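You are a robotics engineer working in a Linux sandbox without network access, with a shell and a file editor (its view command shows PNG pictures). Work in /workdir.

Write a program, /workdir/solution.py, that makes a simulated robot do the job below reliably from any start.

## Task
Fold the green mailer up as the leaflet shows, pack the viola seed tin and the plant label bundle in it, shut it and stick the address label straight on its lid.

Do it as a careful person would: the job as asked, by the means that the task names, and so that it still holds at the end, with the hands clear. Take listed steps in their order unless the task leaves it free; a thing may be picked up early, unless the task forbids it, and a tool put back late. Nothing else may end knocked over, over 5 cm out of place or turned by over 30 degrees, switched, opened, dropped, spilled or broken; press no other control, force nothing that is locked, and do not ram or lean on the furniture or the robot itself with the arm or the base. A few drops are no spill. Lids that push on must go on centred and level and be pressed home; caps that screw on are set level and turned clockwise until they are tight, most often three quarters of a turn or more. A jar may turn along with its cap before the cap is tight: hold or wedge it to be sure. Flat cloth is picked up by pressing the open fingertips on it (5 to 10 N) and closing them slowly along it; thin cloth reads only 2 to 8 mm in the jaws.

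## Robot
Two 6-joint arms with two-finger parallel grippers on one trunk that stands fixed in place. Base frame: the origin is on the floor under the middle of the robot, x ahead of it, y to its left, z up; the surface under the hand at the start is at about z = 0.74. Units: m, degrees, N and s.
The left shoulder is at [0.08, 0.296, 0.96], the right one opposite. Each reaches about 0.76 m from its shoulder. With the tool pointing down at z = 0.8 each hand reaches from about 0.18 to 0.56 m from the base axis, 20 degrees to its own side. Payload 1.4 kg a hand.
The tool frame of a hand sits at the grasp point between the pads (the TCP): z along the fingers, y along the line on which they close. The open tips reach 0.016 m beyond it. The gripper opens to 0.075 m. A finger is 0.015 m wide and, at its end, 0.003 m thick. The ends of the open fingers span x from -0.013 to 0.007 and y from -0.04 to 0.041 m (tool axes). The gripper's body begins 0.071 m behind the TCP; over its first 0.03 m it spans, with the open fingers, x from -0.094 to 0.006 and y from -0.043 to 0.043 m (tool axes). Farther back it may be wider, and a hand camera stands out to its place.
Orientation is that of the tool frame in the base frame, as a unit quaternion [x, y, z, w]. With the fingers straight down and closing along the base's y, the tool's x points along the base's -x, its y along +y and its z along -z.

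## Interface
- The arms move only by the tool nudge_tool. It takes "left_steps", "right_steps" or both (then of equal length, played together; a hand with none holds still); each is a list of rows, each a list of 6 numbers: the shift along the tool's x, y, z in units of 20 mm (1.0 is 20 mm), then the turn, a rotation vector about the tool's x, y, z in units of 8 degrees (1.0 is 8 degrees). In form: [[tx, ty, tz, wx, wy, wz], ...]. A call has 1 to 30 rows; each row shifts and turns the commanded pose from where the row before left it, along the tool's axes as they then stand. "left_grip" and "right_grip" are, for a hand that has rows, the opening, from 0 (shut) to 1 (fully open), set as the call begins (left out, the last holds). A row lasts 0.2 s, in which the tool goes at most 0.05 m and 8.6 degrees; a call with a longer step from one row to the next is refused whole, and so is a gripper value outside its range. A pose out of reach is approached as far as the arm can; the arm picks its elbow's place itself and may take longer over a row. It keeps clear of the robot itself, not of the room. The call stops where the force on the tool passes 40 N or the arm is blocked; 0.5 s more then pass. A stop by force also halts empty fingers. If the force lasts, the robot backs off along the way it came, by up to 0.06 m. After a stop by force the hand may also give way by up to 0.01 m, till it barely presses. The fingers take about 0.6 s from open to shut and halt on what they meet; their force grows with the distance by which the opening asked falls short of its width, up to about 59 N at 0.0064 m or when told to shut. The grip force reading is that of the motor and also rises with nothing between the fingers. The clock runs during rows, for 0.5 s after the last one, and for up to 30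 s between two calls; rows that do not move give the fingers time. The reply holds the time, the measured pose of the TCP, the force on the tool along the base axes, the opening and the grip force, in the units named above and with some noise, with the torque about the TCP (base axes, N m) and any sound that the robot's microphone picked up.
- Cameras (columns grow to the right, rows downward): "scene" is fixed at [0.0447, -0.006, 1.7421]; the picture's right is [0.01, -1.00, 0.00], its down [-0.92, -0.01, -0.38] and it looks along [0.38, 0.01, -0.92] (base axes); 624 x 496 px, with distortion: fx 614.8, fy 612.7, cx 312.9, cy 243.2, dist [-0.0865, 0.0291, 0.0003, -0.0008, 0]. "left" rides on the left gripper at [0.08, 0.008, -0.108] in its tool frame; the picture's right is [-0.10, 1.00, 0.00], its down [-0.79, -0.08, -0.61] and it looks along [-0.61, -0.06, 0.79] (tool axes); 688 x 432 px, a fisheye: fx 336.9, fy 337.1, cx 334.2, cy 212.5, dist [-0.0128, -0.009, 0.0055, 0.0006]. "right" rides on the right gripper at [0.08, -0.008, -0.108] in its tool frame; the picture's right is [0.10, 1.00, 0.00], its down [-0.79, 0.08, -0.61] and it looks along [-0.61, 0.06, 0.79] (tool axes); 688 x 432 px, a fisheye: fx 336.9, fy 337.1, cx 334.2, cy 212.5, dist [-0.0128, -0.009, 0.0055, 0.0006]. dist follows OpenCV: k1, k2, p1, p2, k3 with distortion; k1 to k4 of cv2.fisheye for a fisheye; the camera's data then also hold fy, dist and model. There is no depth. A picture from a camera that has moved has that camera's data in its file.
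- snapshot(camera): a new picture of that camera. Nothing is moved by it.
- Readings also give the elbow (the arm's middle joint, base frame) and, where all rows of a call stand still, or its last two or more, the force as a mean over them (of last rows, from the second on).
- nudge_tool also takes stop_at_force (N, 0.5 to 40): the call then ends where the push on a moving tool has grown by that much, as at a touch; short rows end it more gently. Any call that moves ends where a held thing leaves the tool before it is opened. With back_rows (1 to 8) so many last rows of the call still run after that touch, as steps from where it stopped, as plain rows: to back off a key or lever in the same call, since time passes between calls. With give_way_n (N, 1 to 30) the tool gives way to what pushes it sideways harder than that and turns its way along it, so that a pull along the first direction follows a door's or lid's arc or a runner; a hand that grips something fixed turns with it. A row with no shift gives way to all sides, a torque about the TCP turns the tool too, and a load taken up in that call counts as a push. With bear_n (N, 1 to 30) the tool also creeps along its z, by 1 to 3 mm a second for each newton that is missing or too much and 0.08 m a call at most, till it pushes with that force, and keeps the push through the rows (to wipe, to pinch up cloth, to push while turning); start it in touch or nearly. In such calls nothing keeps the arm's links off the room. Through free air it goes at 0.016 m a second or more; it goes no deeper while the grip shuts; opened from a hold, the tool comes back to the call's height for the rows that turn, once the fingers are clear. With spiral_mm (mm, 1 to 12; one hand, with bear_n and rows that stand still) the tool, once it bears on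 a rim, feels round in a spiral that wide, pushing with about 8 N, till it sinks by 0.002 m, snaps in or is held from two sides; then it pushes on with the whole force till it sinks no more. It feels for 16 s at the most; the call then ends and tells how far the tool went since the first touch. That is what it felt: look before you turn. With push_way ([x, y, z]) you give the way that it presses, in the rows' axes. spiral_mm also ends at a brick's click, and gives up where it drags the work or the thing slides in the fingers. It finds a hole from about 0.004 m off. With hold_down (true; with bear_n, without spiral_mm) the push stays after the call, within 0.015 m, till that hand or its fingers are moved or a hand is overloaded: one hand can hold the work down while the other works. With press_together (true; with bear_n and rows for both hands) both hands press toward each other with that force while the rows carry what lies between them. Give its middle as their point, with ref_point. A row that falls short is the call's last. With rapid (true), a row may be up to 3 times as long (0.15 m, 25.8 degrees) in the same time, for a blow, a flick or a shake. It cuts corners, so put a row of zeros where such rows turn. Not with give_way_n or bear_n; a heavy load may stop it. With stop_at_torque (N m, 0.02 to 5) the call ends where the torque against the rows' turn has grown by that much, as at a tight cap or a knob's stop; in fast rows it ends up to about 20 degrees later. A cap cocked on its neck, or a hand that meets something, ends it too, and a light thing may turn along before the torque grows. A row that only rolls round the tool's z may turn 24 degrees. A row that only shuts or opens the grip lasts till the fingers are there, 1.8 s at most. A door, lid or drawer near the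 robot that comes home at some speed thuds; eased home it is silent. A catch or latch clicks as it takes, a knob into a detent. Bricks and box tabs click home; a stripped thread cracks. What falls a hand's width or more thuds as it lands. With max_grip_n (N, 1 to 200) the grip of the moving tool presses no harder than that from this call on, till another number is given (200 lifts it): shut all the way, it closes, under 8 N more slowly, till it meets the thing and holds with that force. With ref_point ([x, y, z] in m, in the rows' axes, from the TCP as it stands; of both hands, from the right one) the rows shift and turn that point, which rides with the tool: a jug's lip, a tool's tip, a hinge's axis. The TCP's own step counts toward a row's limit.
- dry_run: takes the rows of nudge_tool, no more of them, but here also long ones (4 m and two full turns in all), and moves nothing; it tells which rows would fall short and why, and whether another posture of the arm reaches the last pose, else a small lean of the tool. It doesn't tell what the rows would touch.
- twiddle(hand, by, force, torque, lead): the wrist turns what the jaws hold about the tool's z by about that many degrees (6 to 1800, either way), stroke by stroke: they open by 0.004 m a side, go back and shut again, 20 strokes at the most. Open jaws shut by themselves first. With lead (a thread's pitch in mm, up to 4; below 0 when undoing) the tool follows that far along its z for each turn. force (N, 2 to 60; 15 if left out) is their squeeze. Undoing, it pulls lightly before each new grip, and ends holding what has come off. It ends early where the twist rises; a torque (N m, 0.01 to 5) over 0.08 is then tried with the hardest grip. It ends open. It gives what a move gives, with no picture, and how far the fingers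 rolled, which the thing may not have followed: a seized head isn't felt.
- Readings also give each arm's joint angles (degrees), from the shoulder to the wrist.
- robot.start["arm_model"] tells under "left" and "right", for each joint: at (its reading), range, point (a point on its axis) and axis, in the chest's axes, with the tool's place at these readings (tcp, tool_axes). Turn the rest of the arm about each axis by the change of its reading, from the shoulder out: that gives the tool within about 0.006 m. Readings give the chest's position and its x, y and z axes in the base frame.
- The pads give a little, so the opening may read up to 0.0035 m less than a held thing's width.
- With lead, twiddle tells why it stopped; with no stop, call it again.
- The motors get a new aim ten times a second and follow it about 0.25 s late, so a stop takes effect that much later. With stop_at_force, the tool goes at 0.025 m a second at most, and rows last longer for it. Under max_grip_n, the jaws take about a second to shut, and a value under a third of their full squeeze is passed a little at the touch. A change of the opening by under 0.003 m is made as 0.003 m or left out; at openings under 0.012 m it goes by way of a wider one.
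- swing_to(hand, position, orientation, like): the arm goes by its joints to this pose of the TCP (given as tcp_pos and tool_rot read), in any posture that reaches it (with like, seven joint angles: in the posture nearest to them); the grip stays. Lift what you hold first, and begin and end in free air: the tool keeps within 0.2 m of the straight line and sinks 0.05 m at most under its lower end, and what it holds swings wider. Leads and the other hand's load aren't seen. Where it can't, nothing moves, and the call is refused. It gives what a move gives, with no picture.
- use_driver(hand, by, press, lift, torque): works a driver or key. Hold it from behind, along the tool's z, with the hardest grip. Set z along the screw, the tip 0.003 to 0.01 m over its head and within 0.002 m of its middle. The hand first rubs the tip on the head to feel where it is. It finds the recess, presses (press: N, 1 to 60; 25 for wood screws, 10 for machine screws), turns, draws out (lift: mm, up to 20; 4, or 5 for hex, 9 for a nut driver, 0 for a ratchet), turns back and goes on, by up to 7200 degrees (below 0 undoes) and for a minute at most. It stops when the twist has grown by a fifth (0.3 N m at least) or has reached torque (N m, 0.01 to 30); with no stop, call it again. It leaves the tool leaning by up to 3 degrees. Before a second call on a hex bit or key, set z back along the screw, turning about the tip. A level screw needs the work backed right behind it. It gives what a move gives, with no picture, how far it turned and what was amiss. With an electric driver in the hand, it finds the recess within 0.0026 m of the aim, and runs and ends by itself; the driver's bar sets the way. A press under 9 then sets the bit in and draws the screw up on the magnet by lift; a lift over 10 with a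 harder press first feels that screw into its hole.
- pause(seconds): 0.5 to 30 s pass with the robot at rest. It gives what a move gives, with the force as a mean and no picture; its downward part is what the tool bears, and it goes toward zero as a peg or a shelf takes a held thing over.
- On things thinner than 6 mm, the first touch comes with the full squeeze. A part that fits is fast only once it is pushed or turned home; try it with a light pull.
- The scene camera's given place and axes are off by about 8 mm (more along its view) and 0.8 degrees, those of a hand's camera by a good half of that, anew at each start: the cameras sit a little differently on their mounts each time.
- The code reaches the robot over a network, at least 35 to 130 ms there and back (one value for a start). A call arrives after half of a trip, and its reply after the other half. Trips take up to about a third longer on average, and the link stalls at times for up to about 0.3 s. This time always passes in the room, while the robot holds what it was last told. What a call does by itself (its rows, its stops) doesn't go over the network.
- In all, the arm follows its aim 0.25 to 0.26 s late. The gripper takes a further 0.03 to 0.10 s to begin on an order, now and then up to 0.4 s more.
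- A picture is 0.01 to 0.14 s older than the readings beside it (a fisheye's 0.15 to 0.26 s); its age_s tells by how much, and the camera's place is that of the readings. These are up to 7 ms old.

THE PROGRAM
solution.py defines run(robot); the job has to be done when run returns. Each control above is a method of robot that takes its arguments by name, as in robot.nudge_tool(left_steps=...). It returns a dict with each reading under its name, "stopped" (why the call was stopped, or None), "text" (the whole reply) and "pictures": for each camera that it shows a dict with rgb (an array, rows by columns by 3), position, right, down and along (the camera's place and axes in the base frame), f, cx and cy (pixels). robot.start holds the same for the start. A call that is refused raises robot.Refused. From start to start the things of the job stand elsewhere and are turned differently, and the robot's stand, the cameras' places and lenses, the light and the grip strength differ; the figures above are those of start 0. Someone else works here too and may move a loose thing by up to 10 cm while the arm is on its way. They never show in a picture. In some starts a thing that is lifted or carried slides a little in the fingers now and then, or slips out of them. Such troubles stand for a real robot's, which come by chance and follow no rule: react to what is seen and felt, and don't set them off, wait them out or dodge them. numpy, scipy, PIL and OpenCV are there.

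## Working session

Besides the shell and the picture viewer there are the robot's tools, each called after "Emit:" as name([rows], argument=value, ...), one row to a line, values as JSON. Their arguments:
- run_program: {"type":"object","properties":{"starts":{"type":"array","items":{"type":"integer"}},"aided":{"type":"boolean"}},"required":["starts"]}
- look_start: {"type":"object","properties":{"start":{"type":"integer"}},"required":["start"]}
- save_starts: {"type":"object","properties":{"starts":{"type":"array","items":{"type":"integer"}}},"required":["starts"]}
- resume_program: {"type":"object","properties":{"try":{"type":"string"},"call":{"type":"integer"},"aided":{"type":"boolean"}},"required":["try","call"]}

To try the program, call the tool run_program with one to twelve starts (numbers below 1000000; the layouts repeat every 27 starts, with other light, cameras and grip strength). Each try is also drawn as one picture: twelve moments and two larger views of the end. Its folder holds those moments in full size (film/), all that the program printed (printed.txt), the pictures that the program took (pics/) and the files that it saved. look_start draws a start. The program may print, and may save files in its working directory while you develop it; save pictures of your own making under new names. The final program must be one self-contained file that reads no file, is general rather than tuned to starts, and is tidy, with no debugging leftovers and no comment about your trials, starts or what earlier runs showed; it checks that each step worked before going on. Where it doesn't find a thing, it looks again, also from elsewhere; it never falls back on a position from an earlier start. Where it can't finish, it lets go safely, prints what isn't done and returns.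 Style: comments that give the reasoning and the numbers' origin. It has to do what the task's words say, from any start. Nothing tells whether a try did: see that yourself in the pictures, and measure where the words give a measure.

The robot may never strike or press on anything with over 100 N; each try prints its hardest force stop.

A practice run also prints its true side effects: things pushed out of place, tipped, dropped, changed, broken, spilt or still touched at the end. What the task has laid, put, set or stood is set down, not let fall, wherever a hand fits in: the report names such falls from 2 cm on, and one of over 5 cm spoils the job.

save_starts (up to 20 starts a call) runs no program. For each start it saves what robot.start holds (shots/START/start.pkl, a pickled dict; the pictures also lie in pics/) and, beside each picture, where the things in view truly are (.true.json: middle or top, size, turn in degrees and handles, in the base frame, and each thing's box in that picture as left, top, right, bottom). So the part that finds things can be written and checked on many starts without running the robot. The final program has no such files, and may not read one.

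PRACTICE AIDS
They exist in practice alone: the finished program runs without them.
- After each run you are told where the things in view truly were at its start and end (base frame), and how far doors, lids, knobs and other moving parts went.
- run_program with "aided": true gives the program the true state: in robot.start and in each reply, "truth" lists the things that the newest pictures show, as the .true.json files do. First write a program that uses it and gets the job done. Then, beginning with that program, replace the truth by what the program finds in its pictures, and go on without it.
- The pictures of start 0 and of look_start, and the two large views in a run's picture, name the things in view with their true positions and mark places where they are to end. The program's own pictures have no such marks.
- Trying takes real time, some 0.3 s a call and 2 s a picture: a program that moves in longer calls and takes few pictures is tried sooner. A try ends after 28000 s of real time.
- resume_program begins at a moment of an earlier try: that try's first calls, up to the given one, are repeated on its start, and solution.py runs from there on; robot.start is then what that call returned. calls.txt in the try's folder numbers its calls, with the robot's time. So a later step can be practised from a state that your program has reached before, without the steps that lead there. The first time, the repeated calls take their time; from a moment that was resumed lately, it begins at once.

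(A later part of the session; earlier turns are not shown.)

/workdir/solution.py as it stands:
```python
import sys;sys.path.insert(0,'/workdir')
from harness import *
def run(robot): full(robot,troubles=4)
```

```bash
cd /workdir && ls && cat lg.sh rs.sh fs.sh && wc -l src/*.py && sh lg.sh 115_start43 5 200 | head -120
```

```text
__pycache__
bl.py
bl2.py
box.py
br.sh
cal1.py
cal2.py
cal3.py
carve.pkl
carve.py
carve2.py
cl.py
cmd.py
cmd_.py
d1.py
d2.py
dev.py
e1.py
ed.py
exp
fit0.py
fm.py
fr.py
fr2.py
fs.sh
g1.py
g10.py
g11.py
g12.py
g13.py
g14.py
g15.py
g16.py
g17.py
g18.py
g19.py
g2.py
g20.py
g21.py
g22.py
g23.py
g24.py
g25.py
g26.py
g27.py
g3.py
g4.py
g5.py
g6.py
g7.py
g8.py
g9.py
geo.py
geo2.py
hand.py
harness.py
ko.py
ko2.py
last.sh
lg.sh
lib0.py
lib1.py
m1.py
m2.py
m3.py
m4.py
m5.py
main.py
mk.sh
mont.py
old
pc.py
pics
pipe.py
pl.py
pl2.py
pl3.py
pv.py
reh.py
rs.sh
runs
shots
show.py
sl.py
solution.py
src
start0
sv.py
sv1.py
sv2.py
sv3.py
sv4.py
sv5.py
t1.py
t2.py
t3.py
t4.py
t5.py
t6.py
tc.py
tk.py
tk1.py
ts.py
tv.py
tv2.py
v
vu.py
w1.py
w2.py
w3.py
w4.py
# lg.sh run [from-step]: the log without the noise
cat /workdir/runs/$1*/log.txt | awk -v s="== s${2:-0} " 'BEGIN{p=(s=="== s0 ")} index($0,s)==1{p=1} p' | sed -E 's/ +/ /g; s/\. / /g; s/\.\]/]/g; s/\[ /[/g' | cut -c1-${3:-170}
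# rs.sh run step until [troubles]: set up solution.py for a resume and print the call number
cat > /workdir/solution.py <<F
import sys;sys.path.insert(0,'/workdir')
from harness import *
def run(robot): full(robot,('$1','s$2'),until=$3,troubles=${4:-2})
F
grep -h "^== s$2 " /workdir/runs/$1*/log.txt
# fs.sh [options]: set up solution.py for full dev runs
cat > /workdir/solution.py <<F
import sys;sys.path.insert(0,'/workdir')
from harness import *
def run(robot): full(robot,${1:-troubles=2})
F
   190 src/1_base.py
   215 src/2_vision.py
   222 src/3_arm.py
   293 src/4_rig.py
    91 src/5_watch.py
   163 src/6_survey.py
   491 src/7_fold.py
   245 src/8_pack.py
   126 src/9_label.py
   257 src/A_job.py
  2293 total
== s5 fold the left ears call 222 clock 487.5 MB 479
 plan [385 41 14] Lchest=8 Lroom=5
 plan -> [390 0 -4]
229 LOOK [399 5 -1] bw=71 rbe=101
233 LOOK [401 7 -1] rfe=95
236 front_ear fw=72 bw=67 lfe=155 | d [-1 -3] 0 L[-42 63 31][-3 0 0]g0.0 R[4 33 6][-2 -1 3]g40.9
244 LOOK [400 6 -1] lfe=96
247 back_ear llw=26 lbe=164 bw=55 lfe=94 | d [1 -2] 0 L[62 62 33][10 4 3]g0.0 R[6 32 7][-1 -1 4]g40.9
255 LOOK [400 5 -1] bw=67 rfe=91 lbe=107 ERR lbe=107(99)
== s6 fold one side wall call 257 clock 589.7 MB 479
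 plan [400 5 -1] Rroom=17
 plan -> [410 15 -12]
264 LOOK [416 18 -11] bw=70 lbe=101
 plan [416 18 -11] card=2 Rroom=11
268 LOOK [418 17 -11] 
270 seat rfe=94 fw=93 | d [1 -1] 1 L[8 33 6][1 -1 3]g40.9 R[-58 60 49][-3 -2 2]g0.0
275 pinched fw=88 rlw=12 | d [2 -0] 1 L[8 33 6][2 -1 3]g41.2 R[86 102 111][0 0 -2]g2.2
277 seat rlw=-9 bw=89 l=6 | d [2 -0] 1 L[8 33 6][2 -1 3]g40.9 R[54 103 116][3 1 -2]g2.2
282 LOOK [419 18 -10] bw=85 l=3 rfe=97 rbe=105 rlw=-1
289 edge9 rfe=94 rbe=100 | d [1 -2] 0 L[8 28 7][2 -4 4]g41.4 R[3 184 14][-6 0 0]g75.0
292 prised rwt=40 riw=18 row=19 | d [1 -1] 0 L[8 31 6][3 -1 3]g41.2 R[3 132 84][-5 0 -6]g74.8
295 LOOK [420 17 -10] fw=91 tf=3 rfe=98 rbe=106 row=5 rwt=10 riw=9
 ! 296 stopped in row 10 (right hand): the force on the tool passed its limit at 41 N (the readings are from after the stop); the command
296 TROUBLE While trying to fold one side wall: a move stopped in row 10 (right hand): the force on the tool passed its limit at 41 N (the readings are from after the stop).
316 LOOK [423 19 -11] fw=86 lfe=90 rfe=95 rbe=102 lwt=-0 rwt=17 riw=5 ERR lfe=90(84)
 plan [423 19 -11] card=2 Rroom=17
 plan -> [350 30 20] for [380 135 20]
323 LOOK [376 44 10] lfe=85
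 plan -> [360 135 20] for [380 135 20]
330 LOOK [370 126 19] bw=81
 plan -> [380 135 20]
337 LOOK [386 138 20] 
 plan [386 138 20] card=2
341 LOOK [388 137 20] 
345 pinched lbe=99 rlw=6 | d [0 -1] 0 L[3 34 6][-3 -1 3]g41.2 R[68 102 114][-1 0 -2]g2.2
347 seat rlw=-10 bw=90 | d [0 -2] 0 L[3 34 6][-3 -1 3]g41.2 R[51 102 116][0 0 -2]g2.2
 ! 349 stopped in row 1 (left hand): the force on the tool passed its limit at 40 N (the readings are from after the stop); the commanded
355 LOOK [390 138 20] bw=84 rlw=-1
359 pinched rwt=21 riw=10 | d [0 -2] 0 L[3 31 6][-1 -3 3]g41.2 R[-4 190 28][-4 -2 1]g2.5
361 top rwt=8 riw=-0 row=87 | d [1 -2] 1 L[4 31 6][-1 -3 3]g41.2 R[-3 90 106][-3 -3 -2]g2.2
366 LOOK [392 138 20] row=44 riw=6
371 LOOK [396 138 20] bw=78
374 arc rfe=99 rbe=97 rwt=66 riw=65 row=91 | d [-1 -2] 0 L[-4 133 6][1 1 3]g41.2 R[1 93 42][-2 4 -8]g50.4
377 down rfe=94 rbe=94 rwt=60 riw=89 | d [-0 -2] 0 L[-4 133 6][1 1 3]g41.2 R[2 75 25][3 -2 8]g36.1
379 squeezed rfe=90 rbe=90 riw=121 | d [-0 -2] 0 L[-4 133 6][1 1 3]g41.2 R[4 90 25][4 0 10]g8.1
382 10 | d [-0 -2] 0 L[-4 133 6][1 1 3]g41.2 R[2 90 22][2 0 8]g8.7
384 16 | d [-0 -2] 0 L[-4 133 6][1 1 3]g41.2 R[1 90 12][1 0 -2]g9.0
386 22 | d [-0 -2] 0 L[-4 133 6][1 1 3]g41.2 R[0 91 5][0 1 -9]g9.0
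390 squeezed lwt=3 | d [-1 -2] 0 L[-4 133 6][1 1 3]g41.2 R[2 90 14][2 0 -1]g8.4
393 10 | d [-0 -2] 0 L[-3 133 6][2 1 3]g41.2 R[0 90 9][0 0 -5]g9.0
395 16 | d [-0 -2] 0 L[-3 133 6][2 1 3]g41.2 R[-2 91 4][-2 1 -10]g9.0
397 22 | d [-0 -2] 0 L[-3 133 6][2 1 3]g41.2 R[-2 90 3][-2 0 -11]g9.0
401 squeezed | d [-0 -2] 0 L[-3 133 6][2 1 3]g41.2 R[0 90 13][0 0 -2]g8.4
404 10 | d [-0 -2] 0 L[-3 133 6][2 1 3]g41.2 R[-2 90 9][-2 0 -5]g8.7
406 16 | d [-0 -2] 0 L[-3 133 6][2 1 3]g41.2 R[-4 91 7][-4 1 -7]g8.7
408 22 riw=118 | d [-0 -2] 0 L[-3 133 6][2 1 3]g41.2 R[-4 91 6][-4 1 -8]g8.7
419 LOOK [397 138 20] rfe=94 rbe=103 row=51 rwt=44 liw=3 riw=62 ERR rwt=44(34) riw=62(71)
419 TROUBLE While trying to fold one side wall: the right wall sprang open again.
438 LOOK [396 139 20] lfe=97 rfe=86 rbe=80 llw=19 ERR rwt=44(34) riw=63(71)
 plan [396 139 20] card=4
 plan -> [380 15 8] for [400 15 0]
445 LOOK [392 49 14] row=46 ERR rwt=43(34) riw=63(70)
 plan -> [400 15 0]
452 LOOK [415 32 4] fw=76 bw=81 l=7 tf=6 lfe=94 rfe=89 row=49 lwt=1 rwt=48 liw=-0 riw=67 POSE [1.6 -11.6 -0.1] ERR rwt=48(34) ex 0.75
456 LOOK [415 46 4] fw=84 bw=78 l=4 tf=3 llw=23 row=44 rwt=44 riw=62 ERR rbe=78(87) rwt=44(34)
458 seat rbe=87 fw=93 rwt=34 riw=70 | d [0 -2] 1 L[4 19 6][-3 -1 3]g41.2 R[-60 62 47][-4 0 1]g0.0
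463 pinched fw=88 rlw=7 | d [1 -1] 1 L[4 19 6][-3 -1 3]g41.2 R[74 101 112][2 0 -4]g2.2
465 seat rlw=-9 bw=91 | d [1 -1] 1 L[5 19 6][-3 -1 3]g41.2 R[52 102 114][1 0 -4]g2.2
470 LOOK [417 46 5] bw=84 rbe=78 rlw=-1 row=41 rwt=45 riw=63 ERR rbe=78(87) rwt=45(34) riw=63(71)
475 LOOK [419 45 4] liw=2 ERR rwt=45(34) riw=63(71)
478 arc rbe=130 rwt=40 riw=77 row=71 | d [-1 -2] 0 L[-2 130 8][1 -1 5]g41.2 R[5 90 51][2 0 1]g49.6
 ! 479 stopped in row 4 (right hand): the held thing left the tool; the commanded pose is now the measured one
482 down rbe=91 rwt=48 riw=105 row=88 | d [2 -1] 0 L[1 130 8][4 -2 5]g40.9 R[-3 76 18][-2 -1 0]g35.8
484 squeezed rwt=58 riw=122 | d [2 -1] 0 L[1 130 8][4 -2 5]g40.9 R[-1 89 17][-1 -1 2]g8.1
487 10 rwt=60 riw=119 | d [2 -1] 0 L[1 130 8][4 -2 5]g40.9 R[-3 89 14][-3 -1 0]g9.0
489 16 | d [2 -1] 0 L[1 130 8][4 -2 5]g41.2 R[-4 90 9][-4 0 -5]g9.0
491 22 | d [2 -1] 0 L[1 130 8][4 -2 5]g41.2 R[-8 92 2][-8 2 -12]g9.0
495 squeezed | d [2 -0] 0 L[1 129 8][4 -2 5]g40.9 R[-3 89 11][-3 -1 -4]g8.4
498 10 | d [2 -1] 0 L[1 129 8][4 -2 5]g41.2 R[-5 90 6][-5 0 -8]g9.0
500 16 | d [2 -1] 0 L[1 129 8][4 -2 5]g41.2 R[-7 91 4][-7 1 -10]g9.0
502 22 | d [2 -1] 0 L[1 130 8][4 -2 5]g41.2 R[-10 92 1][-10 2 -13]g9.0
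506 squeezed | d [1 -1] 0 L[1 130 8][4 -2 5]g40.9 R[-3 89 11][-3 -1 -4]g8.4
509 10 | d [2 -1] 0 L[1 130 8][4 -2 5]g41.2 R[-5 90 5][-5 0 -9]g8.7
511 16 | d [2 -1] 0 L[1 130 8][4 -2 5]g41.2 R[-7 90 4][-7 0 -10]g8.7
513 22 | d [2 -1] 0 L[1 130 8][4 -2 5]g41.2 R[-10 92 1][-10 2 -13]g8.7
524 LOOK [421 46 4] bw=88 rfe=92 rbe=80 row=51 lwt=4 riw=43 ERR rwt=60(32) riw=43(72)
524 TROUBLE While trying to fold one side wall: the right wall sprang open again.
543 LOOK [421 47 4] l=1 rfe=84 llw=19 rwt=56 liw=-2 riw=49 ERR rwt=56(32) riw=49(72)
547 LOOK [424 45 4] rbe=82 llw=22 ERR rwt=57(32) riw=49(72)
552 LOOK [426 44 3] bw=85 l=4 ERR rwt=58(32) riw=49(72)
555 arc rfe=89 rbe=116 rwt=38 riw=80 row=73 | d [-1 -1] 0 L[-2 130 8][2 0 5]g40.9 R[4 89 50][1 0 0]g50.4
 ! 556 stopped in row 4 (right hand): the held thing left the tool; the commanded pose is now the measured one
559 down rbe=90 rwt=32 riw=118 row=88 | d [-0 1] 0 L[0 130 8][4 -1 5]g40.9 R[-1 74 20][-1 -3 2]g36.1
561 squeezed rwt=57 riw=122 | d [-0 1] 0 L[0 130 8][4 -1 5]g40.9 R[1 88 19][1 -2 4]g8.1
564 10 rwt=60 riw=119 | d [-0 1] 0 L[0 130 8][4 -1 5]g40.9 R[0 88 16][0 -2 2]g9.0
566 16 | d [-0 1] 0 L[0 130 8][4 -1 5]g40.9 R[-2 88 11][-2 -2 -3]g9.0
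 ! 567 stopped in row 3 (right hand): the force on the tool passed its limit at 40 N (the readings are from after the stop); the commande
569 22 | d [2 -0] 0 L[2 129 8][6 -2 5]g40.9 R[-4 91 2][-4 1 -12]g9.2
573 squeezed | d [1 0] -1 L[2 129 8][6 -2 5]g40.9 R[-3 89 10][-3 -1 -5]g8.7
576 10 | d [1 -0] -1 L[3 129 8][7 -2 5]g40.9 R[-6 89 5][-6 -1 -9]g9.0
578 16 | d [1 -0] -1 L[3 129 8][7 -2 5]g40.9 R[-9 91 3][-9 1 -11]g9.0
580 22 | d [1 -0] -1 L[3 129 8][7 -2 5]g40.9 R[-11 92 0][-11 2 -14]g9.0
584 squeezed | d [1 -0] -1 L[3 129 8][7 -2 5]g40.9 R[-6 89 8][-6 -1 -7]g8.7
587 10 | d [1 -0] -1 L[3 129 8][7 -2 5]g40.9 R[-7 90 6][-7 0 -8]g8.7
589 16 | d [1 -0] -1 L[3 129 8][7 -2 5]g40.9 R[-10 91 4][-10 1 -10]g9.0
591 22 | d [1 -0] -1 L[3 129 7][7 -2 4]g40.9 R[-13 93 -2][-13 3 -16]g9.0
604 LOOK [428 45 2] rfe=85 rbe=83 row=51 rwt=53 riw=51 ERR rwt=53(31) riw=51(73)
604 TROUBLE While trying to fold one side wall: the right wall sprang open again.
 ! 606 left hand out of reach, approached as far as the arm can: row 1 (row 1: the arm can't take that pose from this posture; short by 0
624 LOOK [426 48 3] lbe=102 llw=19 ERR rwt=52(31) riw=53(73)
628 LOOK [428 47 2] llw=23 ERR rwt=53(31) riw=53(73)
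633 LOOK [430 46 2] lbe=99 ERR rwt=54(31) riw=52(73)
636 arc rfe=89 rbe=112 rwt=36 riw=82 row=72 | d [-1 -1] 0 L[-2 130 8][1 -1 5]g40.9 R[4 89 50][1 0 0]g50.1
639 down rbe=126 rwt=9 riw=107 row=82 | d [8 1] 3 L[0 132 8][3 1 5]g40.9 R[13 79 60][14 2 43]g37.0
641 squeezed rbe=124 rwt=6 riw=112 | d [14 3] 4 L[2 133 8][5 3 5]g41.2 R[23 82 62][23 -8 47]g26.3
644 10 rbe=121 rwt=8 | d [14 3] 4 L[2 133 8][5 2 5]g41.2 R[20 83 56][20 -7 42]g26.6
 ! 645 stopped in row 3 (right hand): the arm was blocked (hand on something outside); the commanded pose is now the measured one
 ! 646 stopped in row 3 (right hand): the force on the tool passed its limit at 40 N (the readings are from after the stop); the commande
646 TROUBLE While trying to fold one side wall: a move stopped in row 3 (right hand): the force on the tool passed its limit at 40 N (the readings are from after the stop).
```

```bash
cd /workdir && cat src/7_fold.py
```

```text
# ---------------------------------------------------------------------------- folding

PAD = vec(5, OPEN / 2, 16)  # the front corner of the outer finger's pad, with the jaws open
READY = To(vec(-20, 195, 120), leaning(10, -25))  # beside the mailer, with all of it in view
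OVERLOOK = To(vec(-15, 180, 190), leaning(0, -25, -90))  # from there the front wall is not seen edge-on
SIDE_HOLD = To(vec(-15, 89.5, 30), leaning(40, 0))  # leaning well clear of the upright lid


def finger(offset):
    """The end of the finger that stands this far out along the closing line."""
    return vec(-3, offset, 16)


def jaws_on(panel, u, v, approach, flip=1, **angles):
    """Jaws on a panel's point, coming from a given direction."""
    return spot(panel, u, v, **angles), pointing(-unit(approach), -flip * facing(panel, **angles))


def flap_in_line(parent, approach, **angles):
    """The angle at which a side flap of that panel points along the approach."""
    return np.degrees(np.arctan2(approach @ facing(parent, **angles), approach[1]))


class Holder(Surveyor):
    """Holding the mailer still, and shifting it."""

    def stand_by(self, arms, place):
        """Near the chest, or when much turned, the mailer's own frame would be a poor guide."""
        x, y, yaw = self.mailer.pose
        frame = flat_frame(max(x, 350), y, np.clip(yaw, -15, 15))
        self.move({arm: [place._replace(push=0)] for arm in arms}, frame=frame, stride=35)
        for arm in arms:
            if norm(self.at(arm, frame=frame) - place.point) > 6:  # the count of the command has gone astray
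                self.settle(arm)
                self.go(arm, place, frame=frame)

    def ready(self, *arms):
        self.stand_by(arms, READY)

    def side_views(self, *arms):
        """Pictures from above the side walls; the hands end ready."""
        self.ready(*arms)
        self.stand_by(arms, OVERLOOK)
        pictures = [self.picture(arm.name) for arm in arms]
        self.ready(*arms)
        return pictures

    def pin(self, arm, u, v, turn, force, gap=41, via=()):
        """Press the card on the table with both fingertips; one alone would let it swivel."""
        if arm.push.any():
            self.unpin(arm)
        self.go(arm, *via, To(vec(u, v, 28), turn), gap=gap, stride=30)
        self.go(arm, To(vec(u, v, 11)), To(vec(u, v, 3), rows=3), To(push=-force * Z, rows=5))
        self.look()
        self.check(norm(self.at(arm)[:2] - (u, v)) < 20, 'the mailer was not under the hand')

    def unpin(self, arm, *then):
        self.go(arm, To(push=0), To(self.aimed_at(arm) + 24 * Z), *then)

    def hold_floor(self, arm, u=8, v=33, turn=leaning(34, -6), gap=41):
        """In over the side, between the ears, leaning away from the upright lid."""
        self.pin(arm, u, v, turn, 13, gap, via=[To(vec(-30, 150, 100), turn), To(vec(u - 28, v, 90))])

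    def leave_floor(self, arm):
        self.unpin(arm, To(vec(-20, 45, 90)), To(vec(-25, 150, 105)))
        self.ready(arm)

    def grip_side(self, arm):
        """Pinch a finished side wall, which is 9 mm thick."""
        self.go(arm, To(SIDE_HOLD.point + vec(-40, 0, 70), SIDE_HOLD.turn), gap=36, stride=30)
        self.go(arm, To(SIDE_HOLD.point + vec(-10, 0, 30)), SIDE_HOLD, stride=12, still=1)
        self.pinch(arm, 40, between=(6, 13))

    def hold_side(self, arm):
        self.grip_side(arm)
        self.go(arm, To(push=-14 * Z))
        self.look()

    def leave_side(self, arm):
        point = self.at(arm)
        self.go(arm, To(point + 3 * Z, push=0, rows=3))
        self.go(arm, To(rows=2), To(vec(point[0] - 30, point[1], 95)), gap=30)
        self.ready(arm)

    def slide(self, arm, pose):
        """Move the tray by a side wall."""
        self.stand_by([self.other(arm)], READY._replace(point=READY.point + norm(pose[:2] - self.mailer.pose[:2]) * Y))
        self.grip_side(arm)
        point, turn = arm.local(arm.true_pose(arm.q), self.mailer.frame, TIP)
        self.mailer = Mailer(pose, self.mailer.angles)
        self.go(arm, To(point + 2 * Z, turn), stride=15, still=1)
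        self.leave_side(arm)
        self.ready(self.other(arm))
        self.look()

    def drag(self, grip, lean, pose):
        """Slide the blank under a fingertip on each side. It trails, so the hands go a little farther."""
        (origin, axes), goal = self.mailer.frame, flat_frame(*pose)
        ends = {arm: arm.mirror @ axes.T @ (goal[0] + goal[1] @ arm.mirror @ grip - origin) for arm in self.arms}
        rows = 4 + int(max(norm(end - grip) for end in ends.values()) / 12)
        turn = leaning(lean, -20, -80)
        self.move({arm: [To(grip + vec(0, 30, 80), turn), To(grip + 30 * Z)] for arm in ends}, gap=0, stride=35)
        self.move({arm: [To(grip + 11 * Z), To(grip + 3 * Z, rows=2), To(push=-6 * Z)] for arm in ends})
        self.move({arm: [To(push=3.5 * unit(end - grip) - 6 * Z),
                         To(end + 7 * unit(end - grip) + 3 * Z, arm.mirror @ axes.T @ goal[1] @ arm.mirror @ turn, rows=rows),
                         To(rows=2), To(end + 3 * Z, push=-4 * Z), To(push=0), To(end + 40 * Z)] for arm, end in ends.items()})
        self.mailer = Mailer(pose, self.mailer.angles)
        self.ready(*self.arms)
        self.look()

    def ways_to_shift(self):
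        """Each is a method and its arguments, to which the new pose is to be added."""
        if self.mailer.angles['lid'] > 80:
            return [(Holder.drag, vec(0, 62, 61), lean) for lean in (0, 18)]
        finished = [(Holder.slide, arm) for arm in self.arms if arm.own('outer') in self.locked]
        back = self.mailer.angles['back']
        grips = [(vec(0, 135, 0), lean) for lean in (0, 18) if lean or back < 60]
        grips += [(vec(82, 112, 0), lean) for lean in (0, 18) if back < 8]
        return finished or [(Holder.drag, *grip) for grip in grips]


class Folder(Holder):
    """The folds. Card springs back to about 0.6 of the farthest it was held for 15 s, so each
    crease is taken far past its place and held there."""

    def prise(self, arm, panel, u, edge, lean, shares, farthest, thrust, lift):
        """Card that lies flat cannot be pinched. Pushed against its cut edge, a pad has friction
        enough to lift it and set a first fold. shares say how the creases split that fold."""
        helper = self.other(arm)
        bearing = helper.push[2] * Z
        self.go(arm, To(vec(u, edge + 30, 90)), To(vec(u, edge + 10, 30), leaning(lean, -14, 15)), tip=PAD, gap=OPEN, stride=30)
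        self.go(arm, To(vec(u, edge + 4, 7)), To(vec(u, edge + 4, -1), push=-2 * Z, rows=3), tip=PAD, still=1)
        self.expect(arm, **{name: 0.45 * share * farthest for name, share in shares.items()})
        # The fingertip may stick on the table short of the edge; too hard a push makes it jump over.
        for force in (3, 5, 7, 9):
            self.move({arm: [To(vec(u, edge - 3, -1), push=vec(0, -force, -2.5), rows=3)],
                       helper: [To(push=bearing - force / 3 * Y, rows=3)]}, tip=PAD, still=1)
            if self.at(arm, PAD)[1] < edge - 1 - 0.45 * force:  # the arm bends 0.45 mm a newton unread
                break
        self.mark(f'edge{force}')
        self.move({arm: [To(push=vec(0, -thrust, -2), rows=3)], helper: [To(push=bearing - thrust / 2 * Y, rows=3)]}, tip=PAD)
        # From 30 degrees on friction matters less and less, and the thrust fades.
        slopes = np.arange(0, farthest + 1, 7)
        thrusts = thrust * np.interp(slopes, (35, 80), (1, 0.3))
        self.move({arm: [To(spot(panel, u, edge, 0, **{name: share * a for name, share in shares.items()}) - 3 * Z,
                            push=about(X, a) @ vec(0, -t, lift), rows=1) for a, t in zip(slopes, thrusts)],
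                   helper: [To(push=bearing - t * np.cos(np.radians(a)) / 2 * Y, rows=1) for a, t in zip(slopes, thrusts)]},
                  tip=PAD)
        self.mark('prised')
        self.move({arm: [To(self.at(arm, PAD) + vec(0, 20, 12), push=0), To(vec(u, edge + 25, 85))],
                   helper: [To(push=bearing, rows=2)]}, tip=PAD)
        self.look()

    def edge_height(self, arm, panel, u, edge):
        return spot(panel, u, edge, 0, **self.angles(arm))[2]

    def prise_up(self, arm, panel, u, edge, *how):
        """Until a finger fits under the edge."""
        for shift in (0, -6, 6, 0):
            if self.edge_height(arm, panel, u, edge) < 14:
                self.prise(arm, panel, u + shift, edge, *how)
        self.check(self.edge_height(arm, panel, u, edge) >= 14, f'the {arm.own(panel)} flap would not lift')

    def grip_flap(self, arm, grip, edge, squeeze, gap=24):
        """Bring the lower finger in under the edge of a prised flap, then pinch it."""
        lower = TIP - gap / 2 * np.sign(grip.turn[2, 1]) * Y
        under = vec(edge[0], edge[1] + 3, max(edge[2] - 12, 7))
        end = grip.point + grip.turn @ (lower - TIP)
        self.go(arm, To(under + vec(0, 22, 45), grip.turn), To(under + vec(0, 10, 5)), tip=lower, gap=gap)
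        self.go(arm, To(under), To(np.r_[end[:2], max(end[2], 6)]), tip=lower, stride=8, still=1)
        self.pinch(arm, squeeze, grip._replace(rows=3))

    def grip_raised(self, arm, grip, squeeze, gap, away, middle):
        """Along the fingers onto a flap that stands clear of the table. It need not lie in line
        with them: the jaws pass on both sides of its middle and bend it into line as they shut."""
        _, closing, fingers = grip.turn.T
        astride = grip.point + closing * (closing @ (middle - grip.point))
        self.go(arm, To(astride - away * fingers, grip.turn), gap=gap)
        self.go(arm, To(astride), stride=11, still=1)
        self.pinch(arm, squeeze, grip._replace(rows=3))

    def let_go(self, arm, gap, away):
        point, turn = arm.local(arm.aim, self.mailer.frame, TIP)
        self.go(arm, To(rows=2), To(point - away * turn[:, 2]), gap=gap)

    # ------------------------------------------------------------------------ back and front walls

    @staticmethod
    def on_wing(wall, push=None, slant=-0.1, lid=-3):
        """Jaws on the lid's wing, whose crease turns as the wall rises so that the wrist need not."""
        angles, approach = dict(back=wall, lid=lid), unit(vec(slant, 0.8, 0.6))
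        return To(*jaws_on('wing', 170, 102, approach, wing=flap_in_line('lid', approach, **angles), **angles), push)

    def grip_wing(self, arm, squeeze=22):
        now = self.angles(arm)
        self.grip_raised(arm, self.on_wing(now['back'], slant=0, lid=now['lid']), squeeze, 41, 75, spot('wing', 175, 118, **now))
        return now['back']

    def lift_back_wall(self, arm):
        """By the lid's wing, which is a long lever: 3.3 N there yields the wall's crease."""
        helper, wall = self.other(arm), self.angles(arm)['back']
        if wall > 35:
            return
        if wall < 8 and self.edge_height(arm, 'wing', 178, 133.7) < 14:
            self.pin(helper, 150, 40, leaning(15, -25, -90), 18, gap=30, via=[To(vec(60, 100, 90))])
            self.prise_up(arm, 'wing', 178, 133.7, 15, dict(wing=1), 77, 13, 4)
        self.pin(helper, 5, 45, leaning(22, -8, -90), 17, gap=0)
        if wall < 8:
            self.grip_flap(arm, self.on_wing(0, lid=0), spot('wing', 175, 133.7, 0, **self.angles(arm)), 22)
        else:
            self.grip_wing(arm)
        self.expect(arm, back=48, wing=12)
        self.go(arm, *[self.on_wing(a, min(3.3, a / 4) * facing('back', back=a)) for a in np.linspace(wall, 98, 14)[1:]],
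                stride=10)
        self.hold_still(arm, 8)
        self.go(arm, *[self.on_wing(a, (a - 56) / 13 * facing('back', back=a)) for a in np.linspace(98, 56, 6)])
        self.let_go(arm, 45, 60)
        self.unpin(helper, To(vec(-10, 120, 80)))
        self.ready(*self.arms)
        self.confirm(arm, back=30)

    def overfold_back_wall(self, arm):
        """The lid comes down over the floor, so the helper holds its own side flap. The push goes
        downward as soon as it can, which keeps the blank from turning."""
        def pressing(wall, share=1.0):
            across = 3.3 * facing('back', back=wall)
            down = -3.5 / max(0.58, abs(np.cos(np.radians(wall)))) * Z
            return self.on_wing(wall, share * (across + np.clip((wall - 95) / 25, 0, 1) * (down - across)), slant=0)

        helper = self.other(arm)
        self.pin(helper, 10, 140, leaning(12, -30), 17, gap=0)
        wall = self.grip_wing(arm)
        self.expect(arm, back=88, lid=4, wing=-4, back_ear=-15, back_ear_r=-15)
        self.go(arm, *[pressing(a, min(1, (a - wall) / 40)) for a in np.linspace(wall, 166, 17)[1:]], stride=10, still=1)
        self.hold_still(arm, 20)
        self.go(arm, *[pressing(a, (a - 98) / 68) for a in np.linspace(166, 98, 10)])
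        self.let_go(arm, 45, 60)
        self.unpin(helper)
        self.ready(*self.arms)
        self.confirm(arm, back=78)

    @staticmethod
    def on_ear(wall, flip=1, slant=0.0):
        approach = unit(vec(slant, 0.8, 0.6))
        return To(*jaws_on('front_ear', -88, 108, approach, flip, front=wall,
                           front_ear=flap_in_line('front', approach, front=wall)))

    def grip_ear(self, arm, *how):
        now = self.angles(arm)
        self.grip_raised(arm, self.on_ear(now['front'], *how), 50, 38, 55, spot('front_ear', -88, 122, **now))
        return now['front']

    def lift_front_wall(self, arm):
        """By its ear. The wrist's roll ends at 104 degrees."""
        wall = self.angles(arm)['front']
        if wall < 15:
            self.grip_flap(arm, self.on_ear(0), spot('front_ear', -85, 138, 0, **self.angles(arm)), 50)
        else:
            self.grip_ear(arm)
        self.expect(arm, front=50, front_ear=25)
        self.go(arm, *[self.on_ear(a, slant=max(0, a - 80) / 200) for a in np.linspace(wall, 104, 14)[1:]], stride=10, still=1)
        self.hold_still(arm, 0.5)
        self.go(arm, *[self.on_ear(a) for a in np.linspace(90, 56, 5)])
        self.let_go(arm, 34, 55)
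        self.confirm(arm, front=35)

    def fold_front_wall(self, arm):
        """Once it is lifted, the same hold with the hand half a turn back takes the wall as far as it goes."""
        helper = self.other(arm)
        if self.angles(arm)['front'] < 15 and self.edge_height(arm, 'front_ear', -78, 138) < 14:
            self.pin(helper, -76, 108, leaning(16, -20, -90), 14, gap=26)  # in line with the thrust
            self.prise_up(arm, 'front_ear', -78, 138, 10, dict(front_ear=1), 77, 10, 2.5)
            self.unpin(helper)
        self.hold_floor(helper, 18, 40, leaning(27, 0), OPEN)
        if self.angles(arm)['front'] < 35:
            self.lift_front_wall(arm)
        wall = self.grip_ear(arm, -1, -0.15)
        self.expect(arm, front=85, front_ear=0)
        self.go(arm, *[self.on_ear(a, -1, -0.15) for a in np.linspace(wall, 160, 14)[1:]], stride=10, still=1)
        self.hold_still(arm, 20)
        self.go(arm, *[self.on_ear(a, -1, -0.15) for a in np.linspace(160, 97, 8)[1:]])
        self.let_go(arm, 45, 60)
        self.ready(arm)
        self.leave_floor(helper)
        self.confirm(arm, *self.side_views(*self.arms), front=72)

    # ------------------------------------------------------------------------ ears

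    def fold_ear(self, arm, wall):
        """Sweep the ear round with the shut fingertips until it nearly lies on its wall."""
        ear, lean = wall + '_ear', min(self.angles(arm)[wall], 82)  # the first touch pushes the wall out
        # At the back, the lean keeps the hand's body from getting behind the lid's wing.
        u, turn, farthest, force = (78.5, leaning(38, -35, 25), 168, 2.5) if wall == 'back' else (-78.5, leaning(0, -22), 152, 2)

        def behind(angle, share=0.0, radius=34, off=5):
            angles = {wall: lean, ear: angle}
            return To(spot(ear, u, EAR_V + radius, -off, **angles), turn, share * force * facing(ear, **angles))

        first = min(-15, self.angles(arm)[ear])  # the wall's overfold has bent it back
        outside = behind(first, 0, 75, 12)
        self.go(arm, To(outside.point + 50 * Z, turn), outside, behind(first, 0, 34, 12), gap=0)
        self.expect(arm, **{wall: 72, ear: 95})
        self.go(arm, *[behind(a, 1) for a in np.linspace(10, farthest, 15)], still=1)
        self.mark(ear)
        self.wait(15)
        clear = behind(80, 0, 34, 25)
        self.go(arm, *[behind(a, (a - 90) / 75) for a in np.linspace(farthest, 90, 5)], clear,
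                To(clear.point + vec(-20 * (u > 0), 30, 50)))
        self.confirm(arm, *self.side_views(arm), **{ear: 78})

    def fold_ears(self, arm):
        self.hold_floor(self.other(arm))
        for wall in ('front', 'back'):
            if self.angles(arm)[wall + '_ear'] < 78:
                self.fold_ear(arm, wall)
        self.leave_floor(self.other(arm))

    # ------------------------------------------------------------------------ side walls

    def seat_front_wall(self, arm):
        """A folded crease stays anywhere within some 20 degrees, and the ears' sweep pushed it out."""
        def outside(wall, force=0):
            return To(spot('front', -98.5, 62, -5, front=wall), leaning(15, -20), force * X)

        start = outside(min(75, self.angles(arm)['front']) - 25)
        self.expect(arm, front=86)
        self.go(arm, To(start.point + vec(0, 30, 60), start.turn), start, outside(80, 1), outside(95, 2), gap=0, still=1)
        self.mark('seat')
        self.go(arm, To(start.point + 10 * X, push=0), To(start.point + vec(0, 40, 60)), READY)

    def seat_back_wall(self, arm):
        """By the wing, and a little short of upright, which keeps the wing out of the side flap's way."""
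        now = self.angles(arm)
        self.grip_wing(arm, 50)
        if now['wing'] > 8:
            self.expect(arm, wing=-4)
            self.go(arm, *[self.on_wing(now['back'], 0, slant, now['lid']) for slant in (0.25, 0.5, 0.65)], stride=6, still=1)
            self.hold_still(arm, 8)
        self.expect(arm, back=83)
        self.go(arm, self.on_wing(91, facing('back', back=91), 0.1, 4), stride=6, still=2)
        self.mark('seat')
        self.go(arm, self.on_wing(83, 0, 0.1, 5), stride=6)
        self.let_go(arm, 30, 70)
        self.ready(arm)

    def push_lid_back(self, arm):
        """Once a side wall holds the back wall, a push on the wing bends both it and the lid backward."""
        now = self.angles(arm)

        def before(share, force, off=4):
            angles = dict(back=88, lid=now['lid'] - share * (now['lid'] + 22), wing=now['wing'] - share * (now['wing'] + 25))
            return To(spot('wing', 170, 107, THICKNESS + off, **angles), leaning(28, -22), -force * facing('wing', **angles))

        start = before(0, 0, 20)
        self.go(arm, To(start.point + vec(-15, 25, 55), start.turn), start, gap=0)
        self.expect(arm, lid=-2, wing=-6)
        self.go(arm, *[before(share, 5 * share) for share in np.linspace(0.2, 1, 5)], still=1)
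        self.mark('lid')
        self.wait(8)
        # Outward first: a finger that has slid off the wing's end would pull it forward again.
        self.go(arm, before(0.8, 0), To(before(0.8, 0).point + vec(0, 50, 15)), To(vec(20, 165, 130)), READY)

    def make_way(self, arm):
        """The ears only lie level, under the side wall's fold, while their walls are near upright.
        And the side flap, which reaches to u = 50, has to rise in front of the wing."""
        for _ in range(3):
            now, fixed = self.angles(arm), self.other(arm).own('outer') in self.locked
            in_the_way = spot('wing', 173, 133.7, **now)[0] < 54
            needs = [(self.seat_front_wall, now['front'] < 84 and not fixed),
                     (self.seat_back_wall, (now['back'] < 80 or in_the_way) and not fixed),
                     (self.push_lid_back, in_the_way and fixed)]
            if not any(needed for _, needed in needs):
                return
            for remedy, needed in needs:
                if needed:
                    remedy(arm)
            self.look()

    def raise_side(self, arm):
        """Curl the rim up, pinch it and stand the whole flap up, which folds the outer wall's foot."""
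        def on_rim(outer, curl, force=0):
            angles = dict(outer=outer, top=curl / 2, inner=curl / 2)
            point, turn = jaws_on('inner', 0, 200, folded('inner', angles)[1][:, 1], **angles)
            return To(point, turn @ about(Y, -22), force * facing('outer', **angles))

        # The two creases at the wall's top are half as stiff as its foot's, so they take most of it.
        self.prise_up(arm, 'inner', -6, RIM_V, 22, dict(outer=0.16, top=0.42, inner=0.42), 84, 8, 2.2)
        now = self.angles(arm)
        if self.edge_height(arm, 'inner', 0, RIM_V) > 42:
            outer, curl = now['outer'], min(now['top'] + now['inner'], 110 - now['outer'])
            grip = on_rim(outer, curl)._replace(point=spot('inner', 0, 200, **now))
            self.grip_raised(arm, grip, 30, 38, 50, spot('inner', 0, 210, **now))
        else:
            outer, curl, grip = 0, 36, on_rim(0, 36)
            self.go(arm, To(vec(-8, 245, 70), grip.turn), To(vec(-8, 245, 30)), To(vec(-8, 235, 9)), To(vec(0, 203, 9), rows=3),
                    tip=TIP - 19 * np.sign(grip.turn[2, 1]) * Y, gap=38)
            self.go(arm, grip._replace(rows=3), still=1)
            self.pinch(arm, 30)
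        self.expect(arm, outer=38, top=10, inner=8, wing=now['wing'])
        self.go(arm, *[on_rim(outer + t * (88 - outer), np.interp(t, [0, 0.57, 1], [curl, 0.4 * curl, 6]), 2)
                       for t in np.linspace(0, 1, 12)[1:]], still=1)
        self.hold_still(arm, 0.5)
        self.go(arm, *[on_rim(a, 12) for a in (75, 62, 52)])
        self.let_go(arm, 50, 50)
        self.confirm(arm, outer=30)

    def roll_side(self, arm):
        """The inner finger pushes the flap upright and bends it over; then the jaws straddle the wall,
        slide down it and squeeze it double, and a push down clicks the tabs into the floor."""
        def behind(outer, curl, force=3):
            angles = dict(outer=outer, top=curl - 15, inner=15)
            return To(spot('inner', 0, INNER_V + 18, -3, **angles), leaning(31, -28), force * facing('inner', **angles))

        now = self.angles(arm)
        curl = np.clip(now['top'] + now['inner'] - 10, 17, 90)
        start = behind(min(50, now['outer'] + 4), curl)
        self.go(arm, To(start.point + vec(0, 45, 50), start.turn), To(start.point + vec(0, 30, -5)),
                To(start.point + vec(0, 5, -3)), tip=finger(-26.5), gap=49.5)
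        self.expect(arm, outer=90, top=82, inner=98)
        self.go(arm, *[behind(a, curl + 3) for a in (55, 70, 85, 92)], *[behind(92, a, 5.5) for a in np.linspace(curl, 105, 6)[1:]],
                tip=finger(-26.5), still=1)
        self.mark('arc')
        self.go(arm, To(vec(0, 94, 48), leaning(31, -20), vec(0, -1, -3), 3), tip=finger(18), gap=36, still=1)
        self.go(arm, To(vec(0, 95, 24), leaning(31, -6), vec(0, -1, -2), 4), To(vec(0, 95, 17), leaning(31, 0), 0, 2),
                tip=finger(18), still=1)
        self.mark('down')
        for squeeze in (12, 12, 18):
            self.go(arm, To(vec(0, 90, 15), rows=3), gap=0, still=5)
            self.mark('squeezed')
            # A hard squeeze locks the layers by friction. Jaws that have jammed do not take a new limit.
            self.go(arm, gap=0, squeeze=squeeze, still=2)
            for force in (10, 16, 22):
                if arm.squeeze < 25 and self.sounds.count('click') < 2:
                    self.go(arm, To(vec(0, 90, 14), push=-force * Z, rows=2), still=1)
                    self.mark(force)
            if self.sounds.count('click') >= 2:
                break
            self.go(arm, To(push=0))
            self.go(arm, To(rows=2), To(vec(0, 90, 18)), gap=12.5)
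        self.leave_side(arm)

    def press_side(self, arm):
        """Tabs that have caught but not clicked go home under a push on the wall's inner top edge."""
        top = vec(-8, 87.5, 63)
        self.go(arm, To(top + vec(-15, 30, 50), leaning(20, -5, -90)), To(top + 12 * Z), gap=0)
        self.go(arm, To(top, rows=3))
        for force in (12, 20):
            self.go(arm, To(push=-force * Z, rows=4), still=1)
            self.mark(f'press{force}')
        self.unpin(arm, To(top + vec(-20, 60, 50)))
        self.ready(arm)

    def lock_side(self, arm):
        def standing():
            now = self.angles(arm)
            return now['outer'] > 80 and now['top'] + now['inner'] > 160

        self.sounds = ''
        if not standing():
            self.roll_side(arm)
        if self.sounds.count('click') < 2:
            self.confirm(arm, *self.side_views(arm))
            self.check(standing(), f'the {arm.name} wall sprang open again')
            self.press_side(arm)
            self.check('click' in self.sounds, f'the tabs of the {arm.name} wall did not click')
        self.lock(arm, outer=90, top=82, inner=98, front_ear=90, back_ear=90)

    def fold_side(self, arm):
        helper = self.other(arm)
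        if self.angles(arm)['outer'] < 22 and min(self.angles(arm)[ear] for ear in ('front_ear', 'back_ear')) < 65:
            self.fold_ears(arm)
        if helper.own('outer') in self.locked:
            self.hold_side(helper)
        else:
            self.hold_floor(helper)
        if self.angles(arm)['outer'] < 30:
            self.make_way(arm)
            self.raise_side(arm)
        if self.angles(arm)['outer'] < 70:
            self.make_way(arm)
        if helper.own('outer') not in self.locked:  # on the floor it would be in the way
            self.pin(helper, 0, 130, leaning(32, -12), 12, via=[To(vec(-25, 40, 90)), To(vec(-25, 130, 90))])
        self.lock_side(arm)
        if helper.own('outer') in self.locked:
            self.leave_side(helper)
        else:
            self.unpin(helper)
            self.ready(helper)
        self.look()
```

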